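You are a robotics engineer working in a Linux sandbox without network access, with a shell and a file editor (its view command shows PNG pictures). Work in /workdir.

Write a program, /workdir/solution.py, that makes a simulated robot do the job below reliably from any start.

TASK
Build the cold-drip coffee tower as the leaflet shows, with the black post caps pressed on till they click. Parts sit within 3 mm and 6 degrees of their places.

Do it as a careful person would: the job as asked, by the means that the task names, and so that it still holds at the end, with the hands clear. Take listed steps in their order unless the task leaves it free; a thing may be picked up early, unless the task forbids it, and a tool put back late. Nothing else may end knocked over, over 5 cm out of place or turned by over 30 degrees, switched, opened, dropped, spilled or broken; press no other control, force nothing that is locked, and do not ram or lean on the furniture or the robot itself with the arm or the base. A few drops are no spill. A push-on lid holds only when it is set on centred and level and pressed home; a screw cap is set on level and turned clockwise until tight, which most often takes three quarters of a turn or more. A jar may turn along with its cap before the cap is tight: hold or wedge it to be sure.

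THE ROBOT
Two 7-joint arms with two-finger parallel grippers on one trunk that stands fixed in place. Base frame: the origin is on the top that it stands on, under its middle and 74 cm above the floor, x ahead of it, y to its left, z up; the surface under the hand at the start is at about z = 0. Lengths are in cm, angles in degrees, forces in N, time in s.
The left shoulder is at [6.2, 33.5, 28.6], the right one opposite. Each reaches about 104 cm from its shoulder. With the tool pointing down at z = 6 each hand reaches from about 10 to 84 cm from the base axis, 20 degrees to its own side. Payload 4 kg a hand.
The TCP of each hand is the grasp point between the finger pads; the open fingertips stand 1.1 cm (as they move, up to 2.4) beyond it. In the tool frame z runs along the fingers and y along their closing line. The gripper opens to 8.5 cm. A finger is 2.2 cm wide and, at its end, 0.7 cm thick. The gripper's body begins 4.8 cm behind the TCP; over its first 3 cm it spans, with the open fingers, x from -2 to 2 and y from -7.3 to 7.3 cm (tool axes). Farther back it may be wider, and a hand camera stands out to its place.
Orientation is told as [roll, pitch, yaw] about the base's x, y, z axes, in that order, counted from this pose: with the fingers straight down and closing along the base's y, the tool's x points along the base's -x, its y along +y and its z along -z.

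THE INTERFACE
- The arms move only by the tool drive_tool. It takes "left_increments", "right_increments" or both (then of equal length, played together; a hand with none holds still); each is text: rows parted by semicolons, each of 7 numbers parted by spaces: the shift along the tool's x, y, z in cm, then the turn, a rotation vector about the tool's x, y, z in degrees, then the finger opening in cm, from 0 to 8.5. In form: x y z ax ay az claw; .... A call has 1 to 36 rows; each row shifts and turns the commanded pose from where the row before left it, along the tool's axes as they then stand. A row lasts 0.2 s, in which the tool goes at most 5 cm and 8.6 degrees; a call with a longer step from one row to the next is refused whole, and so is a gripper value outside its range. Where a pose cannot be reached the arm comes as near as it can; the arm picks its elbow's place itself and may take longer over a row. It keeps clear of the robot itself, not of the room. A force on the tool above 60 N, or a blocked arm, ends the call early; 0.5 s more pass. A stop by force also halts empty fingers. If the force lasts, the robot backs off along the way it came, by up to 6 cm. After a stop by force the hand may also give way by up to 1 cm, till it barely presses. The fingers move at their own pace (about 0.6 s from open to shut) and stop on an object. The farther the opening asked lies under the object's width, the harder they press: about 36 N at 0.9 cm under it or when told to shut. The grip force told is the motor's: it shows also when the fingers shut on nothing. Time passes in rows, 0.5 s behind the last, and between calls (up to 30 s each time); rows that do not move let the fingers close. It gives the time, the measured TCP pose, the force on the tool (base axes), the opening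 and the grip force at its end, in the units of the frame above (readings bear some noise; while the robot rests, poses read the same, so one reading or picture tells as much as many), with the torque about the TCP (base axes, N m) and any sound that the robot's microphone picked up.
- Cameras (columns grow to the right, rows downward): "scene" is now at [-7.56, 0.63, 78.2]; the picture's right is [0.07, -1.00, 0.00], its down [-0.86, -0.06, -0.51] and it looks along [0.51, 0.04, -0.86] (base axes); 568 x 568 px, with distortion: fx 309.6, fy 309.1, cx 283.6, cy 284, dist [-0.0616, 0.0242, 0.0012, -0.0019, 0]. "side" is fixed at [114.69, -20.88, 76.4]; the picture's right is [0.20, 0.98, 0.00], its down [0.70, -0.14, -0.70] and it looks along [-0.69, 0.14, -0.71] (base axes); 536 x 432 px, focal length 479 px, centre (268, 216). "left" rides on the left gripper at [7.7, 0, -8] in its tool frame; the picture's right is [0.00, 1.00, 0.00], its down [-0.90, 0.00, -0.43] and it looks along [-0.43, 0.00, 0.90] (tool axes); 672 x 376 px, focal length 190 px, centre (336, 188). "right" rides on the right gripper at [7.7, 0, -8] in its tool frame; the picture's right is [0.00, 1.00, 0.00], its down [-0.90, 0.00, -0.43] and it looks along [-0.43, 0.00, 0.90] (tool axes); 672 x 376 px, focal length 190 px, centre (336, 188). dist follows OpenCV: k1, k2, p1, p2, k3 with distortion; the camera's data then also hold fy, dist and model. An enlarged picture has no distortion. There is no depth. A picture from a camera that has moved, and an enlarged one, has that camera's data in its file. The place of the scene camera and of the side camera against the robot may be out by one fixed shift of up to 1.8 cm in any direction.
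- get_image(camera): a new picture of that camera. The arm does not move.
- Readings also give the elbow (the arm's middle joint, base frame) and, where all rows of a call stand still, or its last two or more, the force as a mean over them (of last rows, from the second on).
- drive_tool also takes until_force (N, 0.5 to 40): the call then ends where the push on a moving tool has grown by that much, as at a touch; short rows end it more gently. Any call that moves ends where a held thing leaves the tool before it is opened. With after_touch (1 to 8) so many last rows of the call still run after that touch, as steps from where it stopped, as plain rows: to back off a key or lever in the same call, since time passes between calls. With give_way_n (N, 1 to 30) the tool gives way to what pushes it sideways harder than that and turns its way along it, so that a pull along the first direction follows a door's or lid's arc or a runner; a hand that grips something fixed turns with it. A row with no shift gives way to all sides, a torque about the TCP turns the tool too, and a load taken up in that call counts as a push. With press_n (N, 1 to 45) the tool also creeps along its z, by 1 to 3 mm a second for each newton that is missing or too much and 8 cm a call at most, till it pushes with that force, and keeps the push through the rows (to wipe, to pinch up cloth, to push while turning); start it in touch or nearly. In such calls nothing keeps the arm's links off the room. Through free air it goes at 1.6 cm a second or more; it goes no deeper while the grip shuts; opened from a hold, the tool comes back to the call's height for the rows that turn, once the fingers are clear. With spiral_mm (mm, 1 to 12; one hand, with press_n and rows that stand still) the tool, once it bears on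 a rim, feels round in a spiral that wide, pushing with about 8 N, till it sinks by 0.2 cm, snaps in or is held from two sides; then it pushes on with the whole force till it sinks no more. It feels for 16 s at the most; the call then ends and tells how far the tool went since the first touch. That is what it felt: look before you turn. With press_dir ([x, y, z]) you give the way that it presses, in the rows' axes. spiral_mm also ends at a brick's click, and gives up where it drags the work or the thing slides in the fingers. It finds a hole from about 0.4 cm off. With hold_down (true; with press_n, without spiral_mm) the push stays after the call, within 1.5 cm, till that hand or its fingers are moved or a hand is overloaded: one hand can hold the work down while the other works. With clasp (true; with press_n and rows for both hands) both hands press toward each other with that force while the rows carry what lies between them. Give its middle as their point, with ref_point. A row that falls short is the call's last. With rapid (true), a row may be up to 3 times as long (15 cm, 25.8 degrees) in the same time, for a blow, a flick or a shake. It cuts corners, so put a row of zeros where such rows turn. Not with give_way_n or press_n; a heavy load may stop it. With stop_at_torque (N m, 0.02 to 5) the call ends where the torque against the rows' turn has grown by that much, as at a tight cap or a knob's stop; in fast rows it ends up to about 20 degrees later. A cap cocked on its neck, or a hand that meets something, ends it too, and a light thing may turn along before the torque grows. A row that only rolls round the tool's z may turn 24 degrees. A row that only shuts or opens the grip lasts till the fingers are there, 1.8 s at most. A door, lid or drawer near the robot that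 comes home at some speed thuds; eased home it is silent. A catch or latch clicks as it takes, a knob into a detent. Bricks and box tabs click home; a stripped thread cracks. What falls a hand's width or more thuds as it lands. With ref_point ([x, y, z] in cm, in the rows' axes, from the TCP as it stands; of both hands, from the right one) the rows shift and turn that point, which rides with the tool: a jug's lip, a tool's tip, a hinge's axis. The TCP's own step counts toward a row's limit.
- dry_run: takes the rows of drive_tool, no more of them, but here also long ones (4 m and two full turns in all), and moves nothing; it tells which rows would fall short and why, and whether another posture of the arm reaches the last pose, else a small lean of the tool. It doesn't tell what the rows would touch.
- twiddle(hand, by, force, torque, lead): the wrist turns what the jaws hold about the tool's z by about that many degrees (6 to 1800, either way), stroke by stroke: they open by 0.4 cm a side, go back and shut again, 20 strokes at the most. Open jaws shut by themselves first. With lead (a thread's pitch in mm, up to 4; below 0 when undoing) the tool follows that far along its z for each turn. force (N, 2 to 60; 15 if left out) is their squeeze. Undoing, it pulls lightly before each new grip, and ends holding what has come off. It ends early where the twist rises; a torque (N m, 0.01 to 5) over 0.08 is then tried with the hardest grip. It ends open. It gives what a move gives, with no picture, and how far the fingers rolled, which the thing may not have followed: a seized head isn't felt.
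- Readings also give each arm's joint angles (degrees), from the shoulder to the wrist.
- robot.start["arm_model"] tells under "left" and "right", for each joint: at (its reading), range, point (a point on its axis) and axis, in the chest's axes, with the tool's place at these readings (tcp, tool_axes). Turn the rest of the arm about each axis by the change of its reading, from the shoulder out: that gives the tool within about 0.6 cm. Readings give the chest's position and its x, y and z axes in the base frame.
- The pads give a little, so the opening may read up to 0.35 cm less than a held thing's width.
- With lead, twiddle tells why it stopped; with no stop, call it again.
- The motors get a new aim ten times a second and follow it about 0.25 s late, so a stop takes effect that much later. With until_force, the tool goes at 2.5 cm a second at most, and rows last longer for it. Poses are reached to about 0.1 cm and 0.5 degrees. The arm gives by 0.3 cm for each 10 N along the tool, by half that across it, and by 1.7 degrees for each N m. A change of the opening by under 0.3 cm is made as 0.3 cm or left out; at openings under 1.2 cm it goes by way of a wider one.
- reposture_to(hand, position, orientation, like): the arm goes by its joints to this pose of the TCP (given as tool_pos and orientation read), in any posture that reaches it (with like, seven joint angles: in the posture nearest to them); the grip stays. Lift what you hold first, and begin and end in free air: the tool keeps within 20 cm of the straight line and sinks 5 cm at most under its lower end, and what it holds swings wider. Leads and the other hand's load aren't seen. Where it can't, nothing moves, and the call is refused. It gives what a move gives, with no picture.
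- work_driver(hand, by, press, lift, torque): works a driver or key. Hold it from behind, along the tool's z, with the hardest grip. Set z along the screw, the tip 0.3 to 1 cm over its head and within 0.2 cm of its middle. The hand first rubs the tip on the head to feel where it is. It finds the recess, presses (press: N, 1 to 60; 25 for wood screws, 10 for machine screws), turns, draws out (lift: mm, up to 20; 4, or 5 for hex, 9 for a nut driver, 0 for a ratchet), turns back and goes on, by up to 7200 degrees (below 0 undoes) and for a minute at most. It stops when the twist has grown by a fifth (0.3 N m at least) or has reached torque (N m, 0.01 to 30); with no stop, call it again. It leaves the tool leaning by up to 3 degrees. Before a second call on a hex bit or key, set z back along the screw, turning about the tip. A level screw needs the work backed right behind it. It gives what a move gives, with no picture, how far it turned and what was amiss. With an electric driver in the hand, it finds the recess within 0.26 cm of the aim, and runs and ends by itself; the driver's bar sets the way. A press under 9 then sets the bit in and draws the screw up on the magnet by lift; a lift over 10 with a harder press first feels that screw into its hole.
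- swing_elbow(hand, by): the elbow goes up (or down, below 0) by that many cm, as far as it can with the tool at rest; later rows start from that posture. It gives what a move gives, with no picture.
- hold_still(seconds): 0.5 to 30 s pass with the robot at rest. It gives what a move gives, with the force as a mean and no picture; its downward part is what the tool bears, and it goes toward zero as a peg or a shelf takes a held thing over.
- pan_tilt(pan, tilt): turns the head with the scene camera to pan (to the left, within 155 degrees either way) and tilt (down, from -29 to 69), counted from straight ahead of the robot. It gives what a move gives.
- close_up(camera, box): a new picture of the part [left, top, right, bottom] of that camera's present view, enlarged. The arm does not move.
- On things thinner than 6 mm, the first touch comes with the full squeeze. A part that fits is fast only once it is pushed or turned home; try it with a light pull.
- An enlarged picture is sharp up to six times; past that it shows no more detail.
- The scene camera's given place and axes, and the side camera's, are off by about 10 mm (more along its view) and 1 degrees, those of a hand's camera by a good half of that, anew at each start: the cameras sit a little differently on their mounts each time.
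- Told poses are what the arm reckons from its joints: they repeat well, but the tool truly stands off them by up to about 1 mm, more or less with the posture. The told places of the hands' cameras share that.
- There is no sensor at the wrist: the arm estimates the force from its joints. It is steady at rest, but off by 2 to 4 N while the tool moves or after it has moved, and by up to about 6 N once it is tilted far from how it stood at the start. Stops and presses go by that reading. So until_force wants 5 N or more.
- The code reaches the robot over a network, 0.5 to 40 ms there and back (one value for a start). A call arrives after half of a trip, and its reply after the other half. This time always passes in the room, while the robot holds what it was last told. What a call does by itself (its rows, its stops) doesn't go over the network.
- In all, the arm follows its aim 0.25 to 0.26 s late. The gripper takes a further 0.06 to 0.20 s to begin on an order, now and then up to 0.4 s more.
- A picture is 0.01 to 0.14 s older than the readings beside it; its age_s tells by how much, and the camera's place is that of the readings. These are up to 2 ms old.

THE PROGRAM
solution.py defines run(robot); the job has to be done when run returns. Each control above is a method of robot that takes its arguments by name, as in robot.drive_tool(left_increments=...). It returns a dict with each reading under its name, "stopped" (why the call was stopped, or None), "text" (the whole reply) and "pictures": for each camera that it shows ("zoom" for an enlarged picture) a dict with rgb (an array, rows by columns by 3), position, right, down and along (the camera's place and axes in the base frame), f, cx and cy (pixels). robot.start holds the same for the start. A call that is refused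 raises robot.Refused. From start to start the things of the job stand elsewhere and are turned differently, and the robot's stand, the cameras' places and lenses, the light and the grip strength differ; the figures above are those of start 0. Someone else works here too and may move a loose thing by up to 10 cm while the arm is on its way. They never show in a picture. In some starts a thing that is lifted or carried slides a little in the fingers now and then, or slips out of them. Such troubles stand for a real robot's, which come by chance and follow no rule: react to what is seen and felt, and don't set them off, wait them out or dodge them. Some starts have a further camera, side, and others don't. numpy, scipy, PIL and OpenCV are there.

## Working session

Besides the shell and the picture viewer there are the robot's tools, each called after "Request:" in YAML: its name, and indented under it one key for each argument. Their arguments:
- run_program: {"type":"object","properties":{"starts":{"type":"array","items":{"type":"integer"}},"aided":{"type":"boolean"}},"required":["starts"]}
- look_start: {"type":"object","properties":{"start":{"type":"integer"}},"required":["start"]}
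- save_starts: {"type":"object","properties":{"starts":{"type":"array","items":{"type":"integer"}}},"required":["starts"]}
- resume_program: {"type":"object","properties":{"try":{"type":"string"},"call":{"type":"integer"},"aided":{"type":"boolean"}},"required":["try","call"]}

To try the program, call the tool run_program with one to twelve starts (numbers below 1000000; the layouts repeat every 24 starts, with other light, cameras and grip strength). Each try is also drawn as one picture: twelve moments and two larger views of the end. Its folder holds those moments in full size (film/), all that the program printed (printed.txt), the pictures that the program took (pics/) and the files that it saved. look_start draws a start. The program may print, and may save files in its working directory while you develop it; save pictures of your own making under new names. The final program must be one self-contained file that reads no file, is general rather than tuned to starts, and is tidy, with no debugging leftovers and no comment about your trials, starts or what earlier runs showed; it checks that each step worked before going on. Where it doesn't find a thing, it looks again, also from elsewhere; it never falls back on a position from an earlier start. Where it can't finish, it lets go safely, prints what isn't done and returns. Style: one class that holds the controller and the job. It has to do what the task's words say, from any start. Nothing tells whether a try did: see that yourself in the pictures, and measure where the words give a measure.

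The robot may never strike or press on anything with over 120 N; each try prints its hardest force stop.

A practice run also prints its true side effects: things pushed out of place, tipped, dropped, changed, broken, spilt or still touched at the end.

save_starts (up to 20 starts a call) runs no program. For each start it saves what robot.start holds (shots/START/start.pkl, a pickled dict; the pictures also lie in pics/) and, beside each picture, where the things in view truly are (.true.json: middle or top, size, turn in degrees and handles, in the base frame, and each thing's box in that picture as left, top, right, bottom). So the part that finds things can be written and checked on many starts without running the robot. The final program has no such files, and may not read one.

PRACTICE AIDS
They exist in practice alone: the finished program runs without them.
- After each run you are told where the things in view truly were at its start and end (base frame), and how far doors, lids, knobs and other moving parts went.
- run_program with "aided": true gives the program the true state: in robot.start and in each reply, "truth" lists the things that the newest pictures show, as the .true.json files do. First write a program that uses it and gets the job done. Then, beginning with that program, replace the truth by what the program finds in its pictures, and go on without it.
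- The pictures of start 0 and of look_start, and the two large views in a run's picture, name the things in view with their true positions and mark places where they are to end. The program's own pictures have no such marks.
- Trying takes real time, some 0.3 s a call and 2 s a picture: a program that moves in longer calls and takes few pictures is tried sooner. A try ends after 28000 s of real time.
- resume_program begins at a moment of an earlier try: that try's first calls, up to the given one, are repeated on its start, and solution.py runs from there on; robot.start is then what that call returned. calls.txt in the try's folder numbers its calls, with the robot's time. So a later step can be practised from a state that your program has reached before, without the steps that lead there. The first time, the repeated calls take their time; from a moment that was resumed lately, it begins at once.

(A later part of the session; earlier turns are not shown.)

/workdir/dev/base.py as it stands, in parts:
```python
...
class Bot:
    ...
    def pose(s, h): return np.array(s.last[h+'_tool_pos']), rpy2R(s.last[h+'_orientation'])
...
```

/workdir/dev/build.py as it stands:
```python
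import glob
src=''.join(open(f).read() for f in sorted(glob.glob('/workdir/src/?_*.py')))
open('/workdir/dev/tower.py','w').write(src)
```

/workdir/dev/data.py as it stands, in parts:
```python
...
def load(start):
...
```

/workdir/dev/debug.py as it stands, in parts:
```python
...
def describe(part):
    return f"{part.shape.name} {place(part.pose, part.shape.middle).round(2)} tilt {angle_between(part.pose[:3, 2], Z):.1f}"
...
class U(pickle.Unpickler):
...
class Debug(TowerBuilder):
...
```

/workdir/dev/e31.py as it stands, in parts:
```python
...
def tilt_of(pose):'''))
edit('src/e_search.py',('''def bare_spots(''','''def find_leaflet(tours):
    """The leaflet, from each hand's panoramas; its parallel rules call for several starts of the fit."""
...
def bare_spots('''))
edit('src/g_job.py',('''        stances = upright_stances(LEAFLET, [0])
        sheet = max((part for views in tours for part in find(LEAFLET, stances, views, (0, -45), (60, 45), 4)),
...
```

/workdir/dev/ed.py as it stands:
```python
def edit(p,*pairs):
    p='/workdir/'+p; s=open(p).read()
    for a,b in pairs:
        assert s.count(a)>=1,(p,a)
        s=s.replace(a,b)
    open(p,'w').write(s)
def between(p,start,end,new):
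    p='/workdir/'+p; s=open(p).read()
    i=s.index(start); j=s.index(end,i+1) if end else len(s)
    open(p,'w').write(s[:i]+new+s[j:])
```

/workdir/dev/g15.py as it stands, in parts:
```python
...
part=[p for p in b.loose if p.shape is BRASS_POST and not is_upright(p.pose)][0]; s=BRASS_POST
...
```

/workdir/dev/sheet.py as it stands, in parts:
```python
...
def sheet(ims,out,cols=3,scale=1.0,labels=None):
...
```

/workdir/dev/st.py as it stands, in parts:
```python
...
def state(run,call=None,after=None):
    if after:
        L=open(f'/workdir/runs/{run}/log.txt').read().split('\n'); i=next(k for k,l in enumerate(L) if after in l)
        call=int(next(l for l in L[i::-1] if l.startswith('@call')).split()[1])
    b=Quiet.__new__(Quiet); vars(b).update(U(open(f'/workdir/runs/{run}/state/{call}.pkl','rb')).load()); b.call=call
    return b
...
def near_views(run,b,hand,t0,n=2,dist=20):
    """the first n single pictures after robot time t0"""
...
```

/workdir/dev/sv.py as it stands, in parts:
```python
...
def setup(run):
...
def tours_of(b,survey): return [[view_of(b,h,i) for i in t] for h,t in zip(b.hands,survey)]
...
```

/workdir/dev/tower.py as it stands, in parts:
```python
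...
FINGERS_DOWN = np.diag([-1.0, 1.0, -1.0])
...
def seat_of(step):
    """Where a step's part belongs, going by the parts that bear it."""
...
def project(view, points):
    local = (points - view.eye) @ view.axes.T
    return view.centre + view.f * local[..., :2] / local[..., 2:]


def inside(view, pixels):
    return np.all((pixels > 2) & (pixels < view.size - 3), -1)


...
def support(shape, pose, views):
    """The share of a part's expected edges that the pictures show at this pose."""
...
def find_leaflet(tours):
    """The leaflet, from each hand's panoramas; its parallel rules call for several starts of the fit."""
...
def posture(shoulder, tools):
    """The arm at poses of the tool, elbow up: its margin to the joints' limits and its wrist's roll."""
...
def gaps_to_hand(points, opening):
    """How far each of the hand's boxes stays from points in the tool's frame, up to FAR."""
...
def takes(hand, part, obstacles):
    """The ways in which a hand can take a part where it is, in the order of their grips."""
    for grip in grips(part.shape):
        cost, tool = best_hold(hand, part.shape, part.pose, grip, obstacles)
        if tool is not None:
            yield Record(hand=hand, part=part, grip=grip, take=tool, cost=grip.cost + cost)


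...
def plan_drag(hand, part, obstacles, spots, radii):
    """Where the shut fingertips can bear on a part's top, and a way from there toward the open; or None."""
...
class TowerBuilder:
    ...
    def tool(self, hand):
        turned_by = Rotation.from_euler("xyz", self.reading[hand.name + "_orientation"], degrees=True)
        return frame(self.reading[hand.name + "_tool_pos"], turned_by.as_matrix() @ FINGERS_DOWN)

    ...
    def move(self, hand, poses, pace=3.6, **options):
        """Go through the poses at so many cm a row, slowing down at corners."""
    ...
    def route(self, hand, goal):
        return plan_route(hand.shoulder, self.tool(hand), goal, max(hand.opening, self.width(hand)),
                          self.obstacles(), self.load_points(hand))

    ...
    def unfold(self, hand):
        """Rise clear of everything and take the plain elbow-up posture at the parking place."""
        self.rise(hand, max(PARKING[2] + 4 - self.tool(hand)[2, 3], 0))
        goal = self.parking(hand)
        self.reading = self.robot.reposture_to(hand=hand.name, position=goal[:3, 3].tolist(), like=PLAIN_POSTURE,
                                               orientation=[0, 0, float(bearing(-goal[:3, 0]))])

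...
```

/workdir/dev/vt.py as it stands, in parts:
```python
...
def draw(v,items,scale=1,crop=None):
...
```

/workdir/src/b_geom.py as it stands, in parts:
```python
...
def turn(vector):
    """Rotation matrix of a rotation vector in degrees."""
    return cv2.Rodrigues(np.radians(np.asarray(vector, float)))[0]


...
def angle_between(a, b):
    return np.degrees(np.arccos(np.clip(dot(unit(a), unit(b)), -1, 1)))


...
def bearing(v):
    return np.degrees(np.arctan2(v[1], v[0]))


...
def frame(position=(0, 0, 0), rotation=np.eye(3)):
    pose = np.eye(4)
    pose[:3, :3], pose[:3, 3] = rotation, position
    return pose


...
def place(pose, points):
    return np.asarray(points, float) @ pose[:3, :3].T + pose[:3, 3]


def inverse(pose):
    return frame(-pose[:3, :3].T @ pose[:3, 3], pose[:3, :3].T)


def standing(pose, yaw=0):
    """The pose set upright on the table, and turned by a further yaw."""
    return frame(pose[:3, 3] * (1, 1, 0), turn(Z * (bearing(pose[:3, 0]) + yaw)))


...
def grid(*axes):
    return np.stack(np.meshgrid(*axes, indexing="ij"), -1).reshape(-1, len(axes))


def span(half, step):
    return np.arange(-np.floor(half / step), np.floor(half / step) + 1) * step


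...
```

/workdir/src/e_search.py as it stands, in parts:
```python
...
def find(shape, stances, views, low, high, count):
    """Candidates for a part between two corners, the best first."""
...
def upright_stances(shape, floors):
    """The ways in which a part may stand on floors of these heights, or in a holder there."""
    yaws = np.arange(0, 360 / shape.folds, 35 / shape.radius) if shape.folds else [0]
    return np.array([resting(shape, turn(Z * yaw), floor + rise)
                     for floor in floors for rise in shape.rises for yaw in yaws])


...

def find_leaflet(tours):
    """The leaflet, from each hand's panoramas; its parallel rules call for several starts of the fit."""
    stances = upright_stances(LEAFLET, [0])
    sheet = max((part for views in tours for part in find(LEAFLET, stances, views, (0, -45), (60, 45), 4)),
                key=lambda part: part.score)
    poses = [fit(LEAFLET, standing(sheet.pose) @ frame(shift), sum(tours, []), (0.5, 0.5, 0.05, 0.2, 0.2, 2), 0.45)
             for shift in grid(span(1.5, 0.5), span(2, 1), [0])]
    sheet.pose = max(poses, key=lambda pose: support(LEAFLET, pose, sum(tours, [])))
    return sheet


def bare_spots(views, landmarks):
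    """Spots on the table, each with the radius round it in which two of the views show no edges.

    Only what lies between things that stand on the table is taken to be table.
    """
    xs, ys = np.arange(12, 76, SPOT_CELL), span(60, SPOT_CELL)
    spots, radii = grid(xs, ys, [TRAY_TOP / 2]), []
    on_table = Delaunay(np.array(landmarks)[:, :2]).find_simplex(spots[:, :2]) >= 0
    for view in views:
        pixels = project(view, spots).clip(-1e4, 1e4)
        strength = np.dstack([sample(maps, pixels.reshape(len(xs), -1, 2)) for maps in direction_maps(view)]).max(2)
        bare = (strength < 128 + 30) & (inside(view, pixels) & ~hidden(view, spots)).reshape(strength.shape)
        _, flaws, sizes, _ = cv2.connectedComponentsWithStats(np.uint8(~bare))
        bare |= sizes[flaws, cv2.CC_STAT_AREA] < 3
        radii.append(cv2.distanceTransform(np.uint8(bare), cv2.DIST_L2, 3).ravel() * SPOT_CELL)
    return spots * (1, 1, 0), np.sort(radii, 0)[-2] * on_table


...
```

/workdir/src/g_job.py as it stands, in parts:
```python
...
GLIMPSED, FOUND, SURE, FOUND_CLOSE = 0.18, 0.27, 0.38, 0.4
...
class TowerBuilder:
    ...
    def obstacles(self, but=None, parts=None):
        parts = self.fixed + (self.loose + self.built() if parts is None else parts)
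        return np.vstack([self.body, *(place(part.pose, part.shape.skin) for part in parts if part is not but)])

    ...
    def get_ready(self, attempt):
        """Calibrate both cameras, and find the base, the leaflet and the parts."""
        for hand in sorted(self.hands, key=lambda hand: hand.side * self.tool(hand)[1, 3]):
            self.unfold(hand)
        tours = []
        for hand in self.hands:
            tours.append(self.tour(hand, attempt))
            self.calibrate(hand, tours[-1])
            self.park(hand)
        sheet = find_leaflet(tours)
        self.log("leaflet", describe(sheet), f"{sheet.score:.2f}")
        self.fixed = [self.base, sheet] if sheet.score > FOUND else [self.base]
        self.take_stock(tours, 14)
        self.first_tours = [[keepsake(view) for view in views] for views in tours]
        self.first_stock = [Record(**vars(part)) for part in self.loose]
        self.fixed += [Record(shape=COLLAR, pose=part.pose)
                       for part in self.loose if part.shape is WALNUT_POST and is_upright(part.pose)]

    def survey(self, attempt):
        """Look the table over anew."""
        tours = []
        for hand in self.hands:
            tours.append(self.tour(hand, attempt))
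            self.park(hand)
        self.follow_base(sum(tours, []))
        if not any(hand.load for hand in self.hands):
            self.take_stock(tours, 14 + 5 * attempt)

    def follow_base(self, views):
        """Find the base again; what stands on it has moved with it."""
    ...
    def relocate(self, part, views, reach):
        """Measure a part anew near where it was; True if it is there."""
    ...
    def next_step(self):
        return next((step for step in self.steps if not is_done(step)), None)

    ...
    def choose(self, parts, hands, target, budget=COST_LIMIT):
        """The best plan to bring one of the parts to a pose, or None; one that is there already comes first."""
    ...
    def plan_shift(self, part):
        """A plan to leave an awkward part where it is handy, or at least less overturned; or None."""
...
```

```bash
cd /workdir/dev; cat > g20.py <<'EOF'
from st import *
run='024_start16'
b,S=setup(run); sheet=find_leaflet(tours_of(b,S[0])); 
T=tours_of(b,S[-2]); s2=find_leaflet(T); print(describe(sheet),describe(s2),bearing(sheet.pose[:3,0]),bearing(s2.pose[:3,0]))
b2=state('024_start16',after='no post cap is in'); part=[p for p in b2.loose if p.shape is CAP][0]
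ims=[]
for v in sum(T,[]):
    px=project(v,place(part.pose,CAP.middle))
    if inside(v,px):
        im=cv2.copyMakeBorder(draw(v,[(LEAFLET,sheet.pose),(CAP,part.pose)])[...,::-1],200,200,200,200,0); x,y=px.astype(int)
        ims.append(im[y:y+400,x:x+400])
cv2.imwrite('/workdir/pics/m1.png',np.hstack(ims[:5]))
EOF
python3 g20.py; tail -20 ../runs/024_start16/printed.txt | cut -c1-250
```

```text
leaflet [26.41 -3.54 13.25] tilt 0.2 leaflet [23.94 -3.84 13.24] tilt 0.4 1.8145999501783614 1.0813048674023895
Setback at the carafe: practice drop
Setback at the walnut shelf: practice drop
Setback at the brewing cup: practice drop
Setback at the brewing cup: the left hand falls short
Setback at the steel filter: practice drop
Setback at the post cap: practice drop
Setback at the post cap: the post cap is not in the fingers
Setback at the post cap: no post cap is in sight and reach
Setback at the post cap: no post cap is in sight and reach
Setback at the post cap: no post cap is in sight and reach
Setback at the post cap: no post cap is in sight and reach
Setback at the post cap: no post cap is in sight and reach
Setback at the post cap: no post cap is in sight and reach
Setback at the post cap: no post cap is in sight and reach
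Setback at the post cap: no post cap is in sight and reach
Not built in: post cap, brass dripper, water funnel, funnel lid
built 13 real 4616 s
```

View /workdir/pics/m1.png

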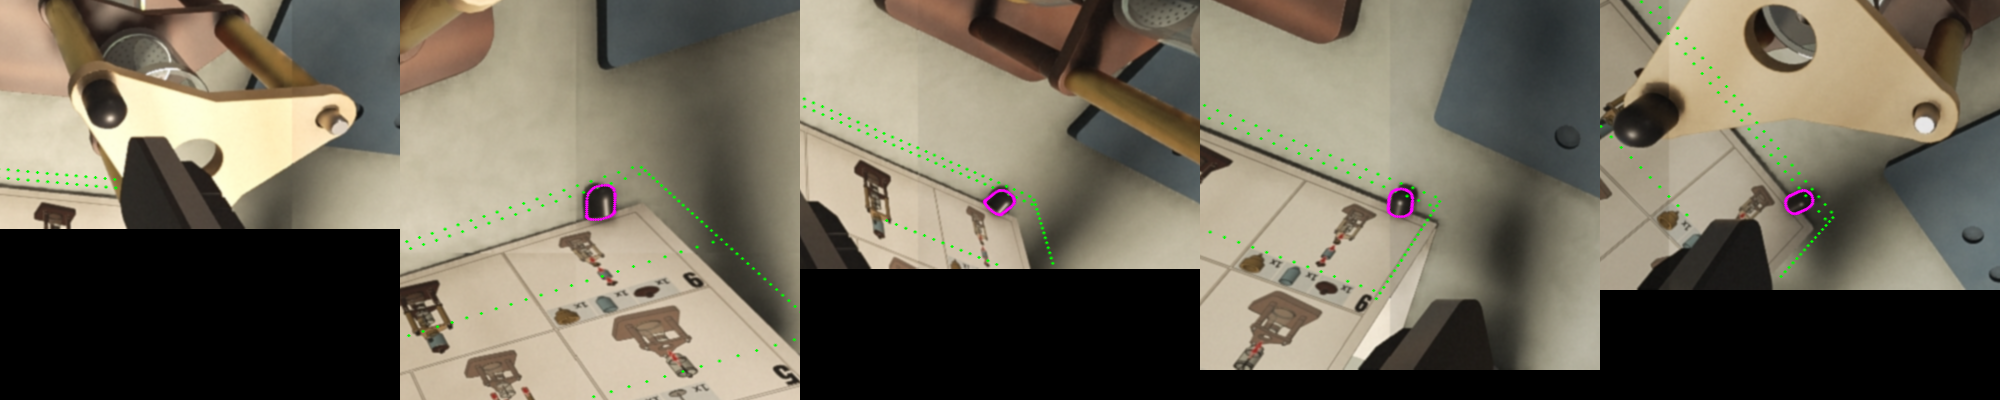

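```bash
cd /workdir/dev; cat > g21.py <<'EOF'
from st import *
run='024_start16'
b,S=setup(run)
for k,s in enumerate(S[:9]):
    s2=find_leaflet(tours_of(b,s)); print(k,describe(s2),bearing(s2.pose[:3,0]).round(1),flush=True)
EOF
python3 g21.py; grep -n "DROP\|SETBACK\|shift to\|stopped\|met at\|short\|^stock" ../runs/024_start16/log.txt | head -30 | cut -c1-220; sed -n 414,425p ../runs/024_start16/log.txt
```

```text
0 leaflet [26.41 -3.54 13.25] tilt 0.2 1.8
1 leaflet [26.28 -3.59 13.27] tilt 0.1 1.5
2 leaflet [26.27 -3.6  13.25] tilt 0.1 1.5
3 leaflet [26.31 -3.56 13.27] tilt 0.2 1.5
4 leaflet [26.26 -3.59 13.22] tilt 0.3 1.5
5 leaflet [26.29 -3.58 13.26] tilt 0.2 1.6
6 leaflet [23.97 -3.81 13.24] tilt 0.2 1.1
7 leaflet [ 5.61 -6.58 13.  ] tilt 0.3 -179.0
8 leaflet [23.95 -3.78 13.23] tilt 0.2 1.0
5:stock 17 of 17 spots [90, 16, 2]
19:DROP carafe [ 33. -10.  18.] width 0.0
20:SETBACK practice drop 149.1
24:stock 17 of 17 spots [92, 16, 3]
114:DROP walnut shelf [ 51. -21.  22.] width 0.0
115:SETBACK practice drop 413.6
118:stock 13 of 13 spots [98, 16, 2]
164:DROP brewing cup [45.  3. 23.] width 0.0
165:SETBACK practice drop 563.4
169:stock 12 of 12 spots [119, 25, 2]
179:short [51.8 14.   4.4] [ 1.  -6.3 -0.2] t: 654.5
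200:SETBACK the left hand falls short 654.5
204:stock 12 of 12 spots [92, 3, 0]
218:   met at [-0.03  0.06 -0.59] [-0.2, -1.3, 3.3]
240:DROP steel filter [49.  6. 31.] width 0.0
241:SETBACK practice drop 803.7
244:stock 11 of 11 spots [123, 32, 3]
251:shift to steel filter [57.   18.    4.82] tilt 0.0
407:DROP post cap [ 40. -25.  30.] width 0.0
408:SETBACK practice drop 1221.8
411:stock 4 of 4 spots [161, 36, 4]
415:shift to post cap [56.  18.5  2.1] tilt 90.0
420:   met at [-0.06 -0.01 -0.91] [-1.8, 1.4, 3.1]
423:stopped: stopped in row 1 (left hand): the held thing left the tool; the commanded pose is now the measured one
424:SETBACK the post cap is not in the fingers 1295.8
427:stock 4 of 4 spots [114, 1, 0]
431:SETBACK no post cap is in sight and reach 1330.8
434:stock 4 of 4 spots [142, 31, 4]
438:SETBACK no post cap is in sight and reach 1390.6
441:stock 4 of 4 spots [159, 34, 4]
@call 1003 troubled False real 3086
shift to post cap [56.  18.5  2.1] tilt 90.0
post cap, left hand, t 1248.7 [-0.9, 11.3, 19.7, 80.9, -3.8, 88.6, 4.3]
   relocate 0.77 tint 0.79 [0.07 0.07 0.03]
   post cap [ 31.4  -22.74   0.81] tilt 90.9 cost 12.6 grip 9.6 pitch 105 lean 14
   confirm 0.72 [-0.    0.02 -0.  ]
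   met at [-0.06 -0.01 -0.91] [-1.8, 1.4, 3.1]
   confirm 0.73 [0.01 0.02 0.01]
   grip 1.29 38.6 [1.5, 1.3, 5.7] [ 0.13 -0.16 -1.19]
stopped: stopped in row 1 (left hand): the held thing left the tool; the commanded pose is now the measured one
SETBACK the post cap is not in the fingers 1295.8
@call 1014 troubled True real 3110
```

```bash
cd /workdir/dev; cat > g22.py <<'EOF'
from st import *
run='024_start16'
b,S=setup(run); sheet=find_leaflet(tours_of(b,S[5]))
V=near_views(run,b,b.hands[0],1249,4)
for v in V: print(v.tool[:3,3].round(1),v.tool[:3,2].round(2),v.tool[:3,0].round(2),gaps_to_hand(place(inverse(v.tool),place(sheet.pose,LEAFLET.skin)),4).round(1))
ims=[draw(v,[(LEAFLET,sheet.pose)])[...,::-1] for v in V]
cv2.imwrite('/workdir/pics/m1.png',np.vstack([np.hstack(ims[:2]),np.hstack(ims[2:])]))
EOF
python3 g22.py; awk '$2>1245 && $2<1300' ../runs/024_start16/calls.txt | cut -c1-100
```

```text
[ 32.6 -17.7  10.7] [-0.  0. -1.] [-0.28 -0.96 -0.  ] [4. 4. 4. 4. 4. 4.]
[ 35.6 -29.1  10.9] [-0.  0. -1.] [-0.28 -0.96 -0.  ] [4. 4. 4. 4. 4. 4.]
[ 31.5 -21.7   6.6] [-0.06 -0.24 -0.97] [-0.27 -0.93  0.25] [3.4 3.2 3.7 4.  4.  3.7]
[ 31.3 -22.4   3.7] [-0.07 -0.24 -0.97] [-0.27 -0.93  0.25] [1.7 1.6 2.2 4.  4.  2.1]
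995 1246.7 s drive_tool
996 1246.8 s close_up
997 1246.8 s close_up
998 1246.8 s close_up
999 1246.9 s close_up
1000 1246.9 s close_up
1001 1247.0 s close_up
1002 1248.7 s drive_tool
1003 1275.3 s get_image
1004 1286.2 s drive_tool
1005 1286.3 s close_up
1006 1287.9 s drive_tool
1007 1287.9 s close_up
1008 1290.0 s drive_tool
1009 1290.0 s close_up
1010 1292.2 s drive_tool
1011 1292.2 s close_up
1012 1293.6 s drive_tool
1013 1295.1 s drive_tool
1014 1295.8 s drive_tool
1015 1297.3 s drive_tool
```

View /workdir/pics/m1.png

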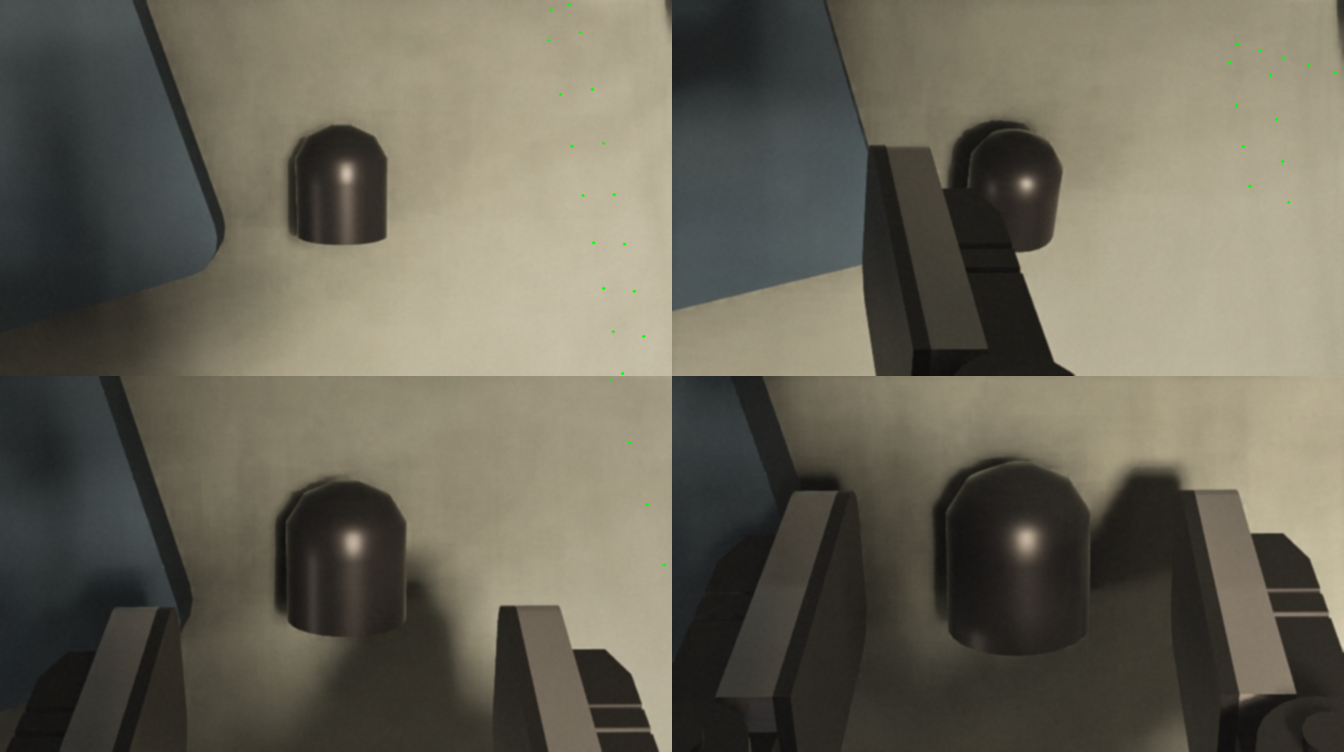

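```bash
cd /workdir/dev; cat > g23.py <<'EOF'
from st import *
run='024_start16'
b0,S=setup(run); sheet=find_leaflet(tours_of(b0,S[5]))
V=near_views(run,b0,b0.hands[0],1249,1)
b=state(run,1003); h=b.hands[0]; h.opening=3.8
print(b.tool(h)[:3,3],b.reading['left_joint angles'],b.reading['left_width'])
R=b.route(h,V[0].tool); pts=place(sheet.pose,LEAFLET.skin)
for p in R: print(p[:3,3].round(1),bearing(p[:3,0]).round(),gaps_to_hand(place(inverse(p),pts),8.5).round(1),np.round(posture(h.shoulder,p),0))
EOF
python3 g23.py; ls ../runs/024_start16/film; ls ../runs/024_start16
```

```text
[44.09 43.95 37.94] [-0.9, 11.3, 19.7, 80.9, -3.8, 88.6, 4.3] 8.51
[44.1 44.  37.9] 16.0 [4. 4. 4. 4. 4. 4.] [27.  0.]
[45.5 41.6 36.6] 10.0 [4. 4. 4. 4. 4. 4.] [29.  2.]
[46.8 39.2 35.3] 4.0 [4. 4. 4. 4. 4. 4.] [31.  4.]
[48.  36.6 34. ] -1.0 [4. 4. 4. 4. 4. 4.] [33.  6.]
[49.  33.8 32.8] -7.0 [4. 4. 4. 4. 4. 4.] [34.  8.]
[49.8 31.  31.7] -13.0 [4. 4. 4. 4. 4. 4.] [36. 11.]
[50.4 28.1 31.7] -19.0 [4. 4. 4. 4. 4. 4.] [35. 13.]
[50.8 25.  31.7] -25.0 [4. 4. 4. 4. 4. 4.] [35. 15.]
[51.  21.9 31.7] -31.0 [4. 4. 4. 4. 4. 4.] [34. 17.]
[51.  18.8 31.7] -36.0 [4. 4. 4. 4. 4. 4.] [34. 19.]
[50.7 15.6 31.7] -42.0 [4. 4. 4. 4. 4. 4.] [33. 21.]
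[50.3 12.3 31.7] -48.0 [4. 4. 4. 4. 4. 4.] [32. 23.]
[49.6  9.1 31.7] -54.0 [4. 4. 4. 4. 4. 4.] [32. 25.]
[48.6  5.9 31.7] -60.0 [4. 4. 4. 4. 4. 4.] [31. 27.]
[47.4  2.7 31.7] -66.0 [4. 4. 4. 4. 4. 4.] [30. 29.]
[46.  -0.5 31.7] -71.0 [4. 4. 4. 4. 4. 4.] [29. 31.]
[44.4 -3.6 31.7] -77.0 [4. 4. 4. 4. 4. 4.] [28. 33.]
[42.5 -6.7 31.7] -83.0 [4. 4. 4. 4. 4. 4.] [27. 36.]
[40.3 -9.6 31.7] -89.0 [4. 4. 4. 4. 4. 4.] [26. 38.]
[ 38.  -12.4  31.7] -95.0 [4. 4. 4. 4. 4. 4.] [25. 40.]
[ 35.4 -15.1  31.7] -100.0 [4. 4. 4. 4. 4. 4.] [24. 42.]
[ 32.6 -17.7  31.7] -106.0 [4. 4. 4. 4. 4. 4.] [ 9. 44.]
[ 32.6 -17.7  10.7] -106.0 [4. 4. 4. 4. 4. 4.] [ 9. 44.]
00_0s.png
01_46s.png
02_128s.png
03_209s.png
04_292s.png
05_412s.png
06_663s.png
07_967s.png
08_1190s.png
09_1421s.png
10_1666s.png
11_1791s.png
cal.pkl
calls.txt
dbg
film
film.png
log.txt
pics
printed.txt
solution.py
state
truth1003.pkl
truth1076.pkl
truth1135.pkl
truth1196.pkl
truth1257.pkl
truth1316.pkl
truth1375.pkl
truth1436.pkl
truth1495.pkl
truth163.pkl
truth365.pkl
truth492.pkl
truth563.pkl
truth680.pkl
truth83.pkl
```

```bash
cd /workdir; cat dev/stub.sh; cat > solution.py <<'EOF'
import sys; sys.path.insert(0,'/workdir/dev')
from debug import *
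def run(robot):
    b=Debug(robot); b.log=print
    old=U(open('/workdir/runs/024_start16/state/1003.pkl','rb')).load()
    b.fixed,b.steps,b.base=old['fixed'],old['steps'],old['base']
    for h in b.hands: b.unfold(h)
    h=b.hands[0]; h.opening=3.8
    a=robot.get_image(camera='scene')['pictures']['scene']['rgb']
    goal=frame((32.6,-17.7,10.7),turn(Z*(180-106))@FINGERS_DOWN)
    R=b.route(h,goal)
    for p in R[1:]:
        b.move(h,[p]); r=b.reading
        print(r['left_tool_pos'],r['left_elbow'],r['left_joint angles'],r['left_contact_force'])
    c=robot.get_image(camera='scene')['pictures']['scene']['rgb']
    d=robot.get_image(camera='side')['pictures']['side']['rgb'] if 'side' in robot.start['pictures'] else c
    cv2.imwrite('/workdir/pics/m1.png',np.hstack([a,c,cv2.resize(d,(704,568))])[...,::-1])
EOF
```

```text
printf "import sys; sys.path.insert(0,'/workdir/dev')\nfrom debug import run\n" > /workdir/solution.py
```

Request:
run_program:
  starts: [16]
  aided: true

```text
start 16: the program ran to its end; ended at 42 s after 29 calls; force stops 0; side effects: none; picture: runs/025_start16/film.png
truly, at the start (base frame, cm): coffee tower base middle [45.3, -5.1, 1.3], turned 92.0 degrees; walnut post middle [44.5, -46.0, 7.8], turned 90.0 degrees; brass post middle [38.0, -43.3, 6.6], turned 90.0 degrees; walnut post middle [44.5, -40.5, 7.8], turned 90.0 degrees; brass post middle [38.0, -37.8, 6.6], turned 90.0 degrees; walnut post middle [44.5, -35.0, 7.8], turned 90.0 degrees; brass post middle [38.0, -32.3, 6.6], turned 90.0 degrees; walnut shelf middle [56.8, -40.9, 2.5], turned 90.0 degrees; maple shelf middle [54.2, -30.5, 2.5], turned 150.0 degrees; coffee carafe middle [41.9, 9.7, 4.6], turned 170.0 degrees; brewing cup middle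 [47.0, 25.5, 5.0], turned 90.0 degrees; steel filter middle [52.8, 12.4, 4.8], turned -153.0 degrees; brass dripper middle [38.6, 20.6, 3.2], turned 49.0 degrees; water funnel middle [45.5, 42.5, 4.4], turned -57.0 degrees; funnel lid middle [63.7, 39.2, 2.4], turned 171.0 degrees; post cap middle [45.0, -29.0, 2.3], turned 0.0 degrees
truly, at the end (base frame, cm): coffee tower base middle [45.3, -5.1, 1.3], turned 92.0 degrees; walnut post middle [44.5, -46.0, 7.8], turned 90.0 degrees; brass post middle [38.0, -43.3, 6.6], turned 90.0 degrees; walnut post middle [44.5, -40.5, 7.8], turned 90.0 degrees; brass post middle [38.0, -37.8, 6.6], turned 90.0 degrees; walnut post middle [44.5, -35.0, 7.8], turned 90.0 degrees; brass post middle [38.0, -32.3, 6.6], turned 90.0 degrees; walnut shelf middle [56.8, -40.9, 2.5], turned 90.0 degrees; maple shelf middle [54.2, -30.5, 2.5], turned 150.0 degrees; coffee carafe middle [41.9, 9.7, 4.6], turned 170.0 degrees; brewing cup middle [47.0, 25.5, 5.0], turned 90.0 degrees; steel filter middle [52.8, 12.4, 4.8], turned -153.0 degrees; brass dripper middle [38.6, 20.6, 3.2], turned 49.0 degrees; water funnel middle [45.5, 42.5, 4.4], turned -57.0 degrees; funnel lid middle [63.7, 39.2, 2.4], turned 171.0 degrees; post cap middle [45.0, -29.0, 2.3], turned 0.0 degrees
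[45.46, 41.71, 36.66] [14.9, 34.8, 69.72] [-8.3, 12.3, 5.8, 81.4, -1.4, 86.4, 3.6] [-0.2, 0.9, 0.9]
[46.76, 39.18, 35.32] [15.89, 34.58, 69.48] [-6.0, 13.7, 3.7, 82.1, -0.8, 84.3, 5.4] [0.8, 1.0, 0.2]
[48.05, 36.55, 34.2] [17.11, 34.29, 69.22] [-3.8, 15.3, 1.7, 82.0, -0.4, 83.0, 7.4] [-0.8, 1.4, 1.4]
[48.87, 33.91, 32.74] [17.99, 33.89, 68.9] [-1.6, 16.6, -0.2, 83.0, 0.0, 80.6, 8.7] [1.1, 0.0, 1.5]
[49.85, 31.01, 31.71] [19.01, 33.41, 68.6] [0.7, 18.0, -2.1, 83.0, 0.4, 78.9, 10.3] [1.9, 0.7, 1.6]
[50.34, 28.17, 31.71] [19.9, 32.8, 68.31] [3.1, 19.4, -4.0, 81.1, 1.1, 79.9, 11.7] [0.8, 1.4, 0.1]
[50.81, 24.96, 31.69] [20.57, 32.0, 67.99] [6.1, 20.5, -5.9, 79.5, 2.3, 80.2, 13.1] [-0.6, -0.4, 1.0]
[51.01, 22.01, 31.73] [21.28, 31.29, 67.7] [8.2, 21.6, -7.7, 77.9, 2.4, 80.5, 14.7] [-0.2, 1.1, -0.8]
[50.89, 18.84, 31.71] [21.99, 30.39, 67.4] [11.2, 22.8, -9.5, 76.2, 3.6, 81.2, 16.1] [-0.3, -0.5, 1.0]
[50.79, 15.58, 31.66] [22.78, 29.41, 67.0] [14.0, 24.3, -11.1, 74.2, 4.5, 81.9, 17.1] [0.8, 0.1, 1.0]
[50.26, 12.34, 31.73] [23.67, 28.1, 66.4] [17.2, 26.1, -12.8, 71.5, 5.7, 83.6, 18.7] [1.8, 0.6, 1.1]
[49.58, 9.16, 31.73] [23.88, 27.2, 66.22] [19.8, 26.8, -14.6, 70.6, 6.3, 83.2, 20.3] [0.2, 1.3, 1.6]
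[48.68, 5.91, 31.63] [24.49, 25.71, 65.7] [23.2, 28.4, -16.0, 68.3, 7.7, 84.3, 21.5] [-0.2, 0.9, 2.3]
[47.39, 2.66, 31.74] [24.76, 24.31, 65.19] [26.3, 29.7, -17.6, 66.3, 8.6, 85.3, 23.0] [0.4, 0.9, 0.4]
[46.1, -0.46, 31.71] [25.09, 22.8, 64.68] [29.6, 31.2, -18.9, 64.1, 9.6, 86.2, 24.2] [-0.4, 0.1, 1.2]
[44.37, -3.59, 31.7] [25.2, 21.21, 64.19] [33.0, 32.6, -20.4, 62.1, 10.7, 87.1, 26.1] [-0.3, 0.6, 0.6]
[42.5, -6.68, 31.77] [25.1, 19.61, 63.59] [36.5, 34.1, -21.8, 59.7, 11.9, 88.1, 27.8] [0.0, 1.4, 1.1]
[40.34, -9.56, 31.67] [24.8, 17.89, 63.09] [40.1, 35.3, -23.0, 58.0, 13.0, 88.7, 29.2] [0.7, 1.1, 1.6]
[38.02, -12.45, 31.68] [24.6, 15.78, 62.19] [44.2, 37.3, -23.9, 54.6, 14.3, 90.8, 30.7] [0.4, -0.6, 1.4]
[35.37, -15.11, 31.67] [24.01, 14.2, 61.71] [47.6, 38.5, -25.2, 52.8, 15.3, 91.4, 33.0] [-1.1, -0.4, 1.6]
[32.65, -17.75, 31.69] [23.2, 12.21, 60.87] [51.7, 40.2, -26.0, 49.8, 16.5, 92.8, 34.6] [0.0, -0.2, 2.1]
[32.69, -17.62, 10.69] [26.59, 9.41, 56.61] [50.0, 48.5, -23.5, 74.4, 19.9, 61.0, 29.9] [-0.9, 1.4, 1.7]
```

View /workdir/pics/m1.png

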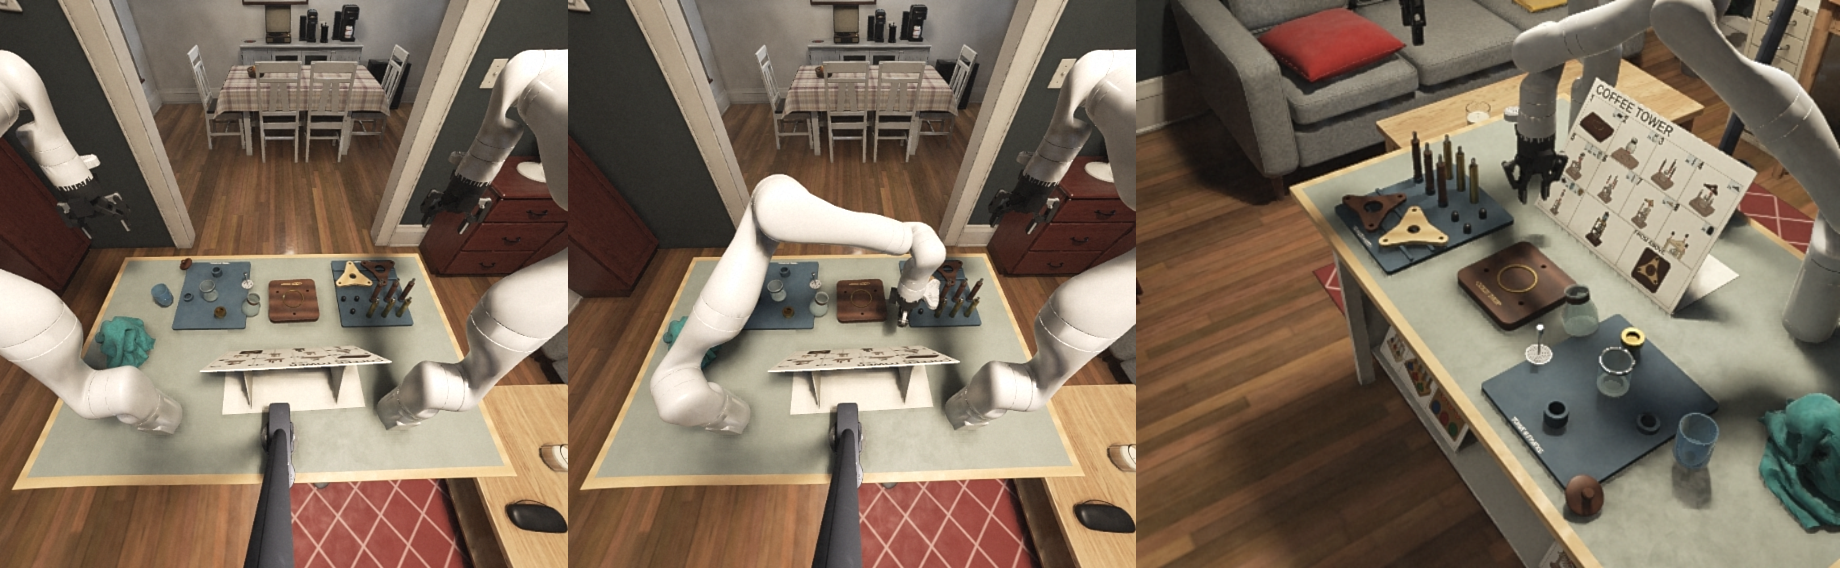

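```bash
cd /workdir; sh dev/stub.sh; cd dev; cat > g21.py <<'EOF'
from st import *
run='024_start16'
b,S=setup(run)
A=find_leaflet(tours_of(b,S[0])).pose; B=find_leaflet(tours_of(b,S[6])).pose
for k in (4,5,6):
    for t in tours_of(b,S[k]): print(k,[(v.tool[:3,3].round().tolist(),round(float(support(LEAFLET,A,[v])),2),round(float(support(LEAFLET,B,[v])),2)) for v in t])
for v in near_views(run,b,b.hands[0],1249,4): print(round(float(support(LEAFLET,A,[v])),2),round(float(support(LEAFLET,B,[v])),2))
EOF
python3 g21.py
```

```text
4 [([49.0, 47.0, 38.0], 0.0, 0.0), ([50.0, 17.0, 38.0], 0.7, 0.15), ([24.0, 15.0, 38.0], 0.39, 0.06), ([28.0, 37.0, 38.0], 0.74, 0.06)]
4 [([49.0, -47.0, 38.0], 0.42, 0.09), ([50.0, -17.0, 38.0], 0.49, 0.09), ([24.0, -15.0, 38.0], 0.28, 0.08), ([28.0, -37.0, 38.0], 0.36, 0.09)]
5 [([57.0, 44.0, 38.0], 0.0, 0.0), ([58.0, 14.0, 38.0], 0.51, 0.25), ([32.0, 12.0, 38.0], 0.42, 0.09), ([36.0, 34.0, 38.0], 0.42, 0.07)]
5 [([57.0, -44.0, 38.0], 0.15, 0.0), ([58.0, -14.0, 38.0], 0.56, 0.24), ([32.0, -12.0, 38.0], 0.42, 0.12), ([36.0, -34.0, 38.0], 0.49, 0.08)]
6 [([57.0, 44.0, 38.0], 0.0, 0.0), ([58.0, 14.0, 38.0], 0.03, 0.49), ([32.0, 12.0, 38.0], 0.03, 0.7), ([36.0, 34.0, 38.0], 0.03, 0.58)]
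6 [([57.0, -44.0, 38.0], 0.0, 0.0), ([58.0, -14.0, 38.0], 0.04, 0.55), ([32.0, -12.0, 38.0], 0.04, 0.66), ([36.0, -34.0, 38.0], 0.14, 0.71)]
0.03 0.0
0.06 0.0
0.0 0.0
0.0 0.0
```

```bash
cd /workdir/dev; cat > e32.py <<'EOF'
from ed import *
between('src/e_search.py','def find_leaflet(','def bare_spots(','''def squared_up(pose, views):
    """The leaflet's best pose near a rough one; its parallel rules call for several starts of the fit."""
    poses = [fit(LEAFLET, standing(pose) @ frame(shift), views, (0.5, 0.5, 0.05, 0.2, 0.2, 2), 0.45)
             for shift in grid(span(1.5, 0.5), span(2, 1), [0])]
    return max(poses, key=lambda pose: support(LEAFLET, pose, views))


''')
edit('src/g_job.py',('''        sheet = find_leaflet(tours)
''','''        stances = upright_stances(LEAFLET, [0])
        sheet = max((part for views in tours for part in find(LEAFLET, stances, views, (0, -45), (60, 45), 4)),
                    key=lambda part: part.score)
        sheet.pose = squared_up(sheet.pose, sum(tours, []))
'''),
('''        self.follow_base(sum(tours, []))
''','''        views = sum(tours, [])
        self.follow_base(views)
        for sheet in [part for part in self.fixed if part.shape is LEAFLET]:
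            if support(LEAFLET, sheet.pose, views) < FOUND and self.relocate(sheet, views, 11):
                sheet.pose = squared_up(sheet.pose, views)
'''))
EOF
python3 e32.py; cat > g17.py <<'EOF'
from st import *
b0,S=setup('024_start16')
b=state('024_start16',after='no post cap is in'); part=[p for p in b.loose if p.shape is CAP][0]; sheet=b.fixed[1]
for k in (7,6):
    views=sum(tours_of(b0,S[k]),[]); t=time.time(); s=Record(**vars(sheet))
    print(support(LEAFLET,s.pose,views),b.relocate(s,views,11),describe(s),time.time()-t); s.pose=squared_up(s.pose,views); print(describe(s))
b.fixed[1]=s
print([describe(p) for p in b.fixed[:2]],describe(part),part.pose[:3,2].round(2))
obs=b.obstacles(but=part)
print('gap',cKDTree(obs).query(place(part.pose,part.shape.skin))[0].min())
for h in b.hands:
    d=plan_drag(h,part,obs,*b.spots)
    print(h.name,[round(w.cost,1) for w in takes(h,part,obs)][:5],d and (d.cost,d.way,angle_between(d.tool[:3,2],-Z)))
print(b.choose([part],b.hands,seat_of(b.next_step())) is not None, b.plan_shift(part) is not None)
EOF
python3 g17.py; cat g15.py; cat g14.py
```

```text
0.06492001446473124 True leaflet [23.66 -3.82 13.37] tilt 2.4 2.7452151775360107
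leaflet [23.95 -3.82 13.23] tilt 0.5
0.05803628967991111 True leaflet [23.65  6.91 13.39] tilt 1.8 2.5857367515563965
leaflet [23.69  7.24 13.2 ] tilt 0.4
['base [45.31 -5.04  1.28] tilt 0.2', 'leaflet [23.69  7.24 13.2 ] tilt 0.4'] post cap [ 25.48 -21.55   0.92] tilt 77.8 [0.97 0.09 0.21]
gap 6.961384054274158
left [np.float64(7.0), np.float64(8.2), np.float64(7.0), np.float64(7.1), np.float64(8.8)] (np.float64(2.275939416057578), array([ 3.91, -0.83,  0.  ]), np.float64(25.000000000000004))
right [np.float64(6.2), np.float64(22.4), np.float64(6.7), np.float64(18.8), np.float64(7.6)] (np.float64(2.277437926562277), array([ 3.91, -0.83,  0.  ]), np.float64(25.000000000000004))
True True
from st import *
run='024_start2'; b=state(run,after='right hand, t 832.8'); hand=b.hands[1]; V=near_views(run,b,hand,832.8)
for v in V: v.opening=4
part=[p for p in b.loose if p.shape is BRASS_POST and not is_upright(p.pose)][0]; s=BRASS_POST
def show(tag,q): print(tag,describe(Record(shape=s,pose=q)),q[:3,2].round(2),[round(float(support(s,q,[v])),2) for v in V],round(likeness(s,q,V),2))
show('survey',part.pose); q=fit(s,part.pose,V,(0.4,0.4,0.3,3,3,3),0.4); show('fit',q); r=refined(part,V,2); show('refined',r)
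ims=[draw(v,[(s,x)]) for x in (q,r) for v in V]
cv2.imwrite('/workdir/pics/m1.png',np.hstack([i[:,230:470] for i in ims])[...,::-1])
print([v.eye.round(1) for v in V])
from st import *
for run,msg in [('023_start3','no brass dripper is'),('023_start18','no funnel lid is'),('023_start18','does not go into'),('023_start5','shift to post cap')]:
    b=state(run,after=msg)
    for s in b.steps: s.covers=s.on
    step=b.next_step(); part=[p for p in b.loose if p.shape is step.shape and not is_upright(p.pose)][0]
    print(run,describe(part))
    for k in range(3):
        t=time.time(); plan=b.plan_shift(part)
        if not plan: print('  none',f'{time.time()-t:.0f}s'); break
        put=best_hold(plan.hand,part.shape,plan.target,plan.grip,b.obstacles(but=part))[1]
        part.pose=shifted(settled(part.shape,plan.target),-0.4*Z*(tilt_of(plan.target) in TIPPING_TILTS))
        print('  shift',plan.hand.name,round(plan.cost,1),describe(Record(shape=part.shape,pose=plan.target)),'lean',round(angle_between(plan.take[:3,2],-Z)),round(angle_between(put[:3,2],-Z)),'w',plan.grip.width,'->',describe(part),f'{time.time()-t:.0f}s')
        if b.is_handy(part.shape,part.pose): print('  handy'); break
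    p=b.choose([part],b.hands,seat_of(step)); print('  direct',p and (p.hand.name,round(p.cost,1)))
```

```bash
cd /workdir/dev; cat > e33.py <<'EOF'
from ed import *
between('src/e_search.py','def squared_up(','def bare_spots(','''def squared_up(pose, views):
    """The leaflet's best pose near a rough one, which may have slipped across its parallel rules or along them."""
    for axis, reach in ((X, 1.5), (Y, 12), (X, 1.5)):
        poses = [fit(LEAFLET, standing(pose) @ frame(shift * axis), views, (0.5, 0.5, 0.05, 0.2, 0.2, 2), 0.45)
                 for shift in span(reach, 0.7)]
        pose = max(poses, key=lambda pose: support(LEAFLET, pose, views))
    return pose


''')
EOF
python3 e33.py; python3 g17.py; cat > g19.py <<'EOF'
from st import *
import sys
for run in sys.argv[1:]:
    b,S=setup(run); T=tours_of(b,S[0]); t=time.time()
    sheet=max((p for views in T for p in find(LEAFLET,upright_stances(LEAFLET,[0]),views,(0,-45),(60,45),4)),key=lambda p:p.score)
    E=sum(T,[]); p=squared_up(sheet.pose,E)
    print(run,describe(sheet),f'{sheet.score:.2f}','->',describe(Record(shape=LEAFLET,pose=p)),f'{support(LEAFLET,p,E):.2f} {time.time()-t:.0f}s',flush=True)
EOF
python3 g19.py 022_start18 023_start1 023_start8 024_start16 024_start19 & python3 g15.py; python3 g14.py; wait
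```

```text
0.06492001446473124 True leaflet [23.66 -3.82 13.37] tilt 2.4 2.6081295013427734
leaflet [23.96 -3.82 13.22] tilt 0.3
0.05803628967991111 True leaflet [23.65  6.91 13.39] tilt 1.8 2.6080281734466553
leaflet [23.97 -3.8  13.24] tilt 0.2
['base [45.31 -5.04  1.28] tilt 0.2', 'leaflet [23.97 -3.8  13.24] tilt 0.2'] post cap [ 25.48 -21.55   0.92] tilt 77.8 [0.97 0.09 0.21]
gap 0.2848161215505436
left [np.float64(18.0), np.float64(9.3), np.float64(8.6), np.float64(22.6), np.float64(21.1)] (np.float64(2.5529498722395316), array([ 3.91, -0.83,  0.  ]), np.float64(25.000000000000004))
right [np.float64(22.5), np.float64(8.8), np.float64(9.4), np.float64(25.5), np.float64(12.4)] (np.float64(2.554448382744231), array([ 3.91, -0.83,  0.  ]), np.float64(25.000000000000004))
True True
survey brass post [ 42.11 -31.58   2.29] tilt 89.7 [ 0.81 -0.59  0.01] [0.24, 0.35] 0.3
fit brass post [ 42.2  -31.6    2.14] tilt 90.1 [ 0.8 -0.6 -0. ] [0.37, 0.51] 0.45
refined brass post [ 42.24 -31.65   1.64] tilt 96.6 [ 0.8  -0.59 -0.12] [0.45, 0.43] 0.44
[array([ 47. , -34.6,  20.1]), array([ 55.2, -40.5,  20.1])]
022_start18 leaflet [28.61 -3.91 13.46] tilt 2.9 0.57 -> leaflet [28.95 -4.03 13.19] tilt 0.2 0.63 10s
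023_start1 leaflet [30.46 -2.21 13.09] tilt 1.5 0.56 -> leaflet [30.71 -2.14 13.28] tilt 0.1 0.61 10s
023_start8 leaflet [28.88  4.5  13.27] tilt 0.2 0.58 -> leaflet [28.94  4.57 13.3 ] tilt 0.1 0.57 10s
024_start16 leaflet [25.95 -4.43 13.29] tilt 2.9 0.54 -> leaflet [26.41 -3.53 13.25] tilt 0.2 0.72 10s
024_start19 leaflet [29.64 -4.99 13.25] tilt 1.6 0.58 -> leaflet [29.83 -5.11 13.21] tilt 0.2 0.57 9s
023_start3 brass dripper [37.03 10.4   1.99] tilt 179.8
  shift left 18.6 brass dripper [45.   22.    4.03] tilt 105.0 lean 45 33 w 2.7 -> brass dripper [45.   22.    3.19] tilt 90.0 8s
  handy
  direct ('right', np.float64(9.7))
023_start18 funnel lid [62.29 18.66  2.81] tilt 179.8
  shift right 14.9 funnel lid [45.   23.    2.85] tilt 140.0 lean 45 5 w 6 -> funnel lid [45.   23.    2.85] tilt 140.0 40s
  shift left 31.4 funnel lid [45.   23.    4.09] tilt 28.0 lean 37 77 w 6 -> funnel lid [45.   23.    2.78] tilt 0.0 26s
  handy
  direct ('left', np.float64(0.3))
023_start18 funnel lid [61.23 19.72  2.79] tilt 140.2
  shift left 27.0 funnel lid [44.5  23.    4.46] tilt 50.0 lean 37 62 w 6 -> funnel lid [44.5  23.    2.78] tilt 0.0 20s
  handy
  direct ('left', np.float64(0.3))
023_start5 post cap [ 29.5 -22.2   0.8] tilt 95.2
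  shift left 16.3 post cap [57.  18.5  2.1] tilt 90.0 lean 5 0 w 1.8 -> post cap [57.  18.5  2.1] tilt 90.0 2s
  handy
  direct ('left', np.float64(17.2))
```

```bash
cd /workdir; sh dev/stub.sh; cat solution.py; python3 dev/build.py; python3 -c "
import sys; sys.path.insert(0,'dev'); import debug"
```

```text
import sys; sys.path.insert(0,'/workdir/dev')
from debug import run
```

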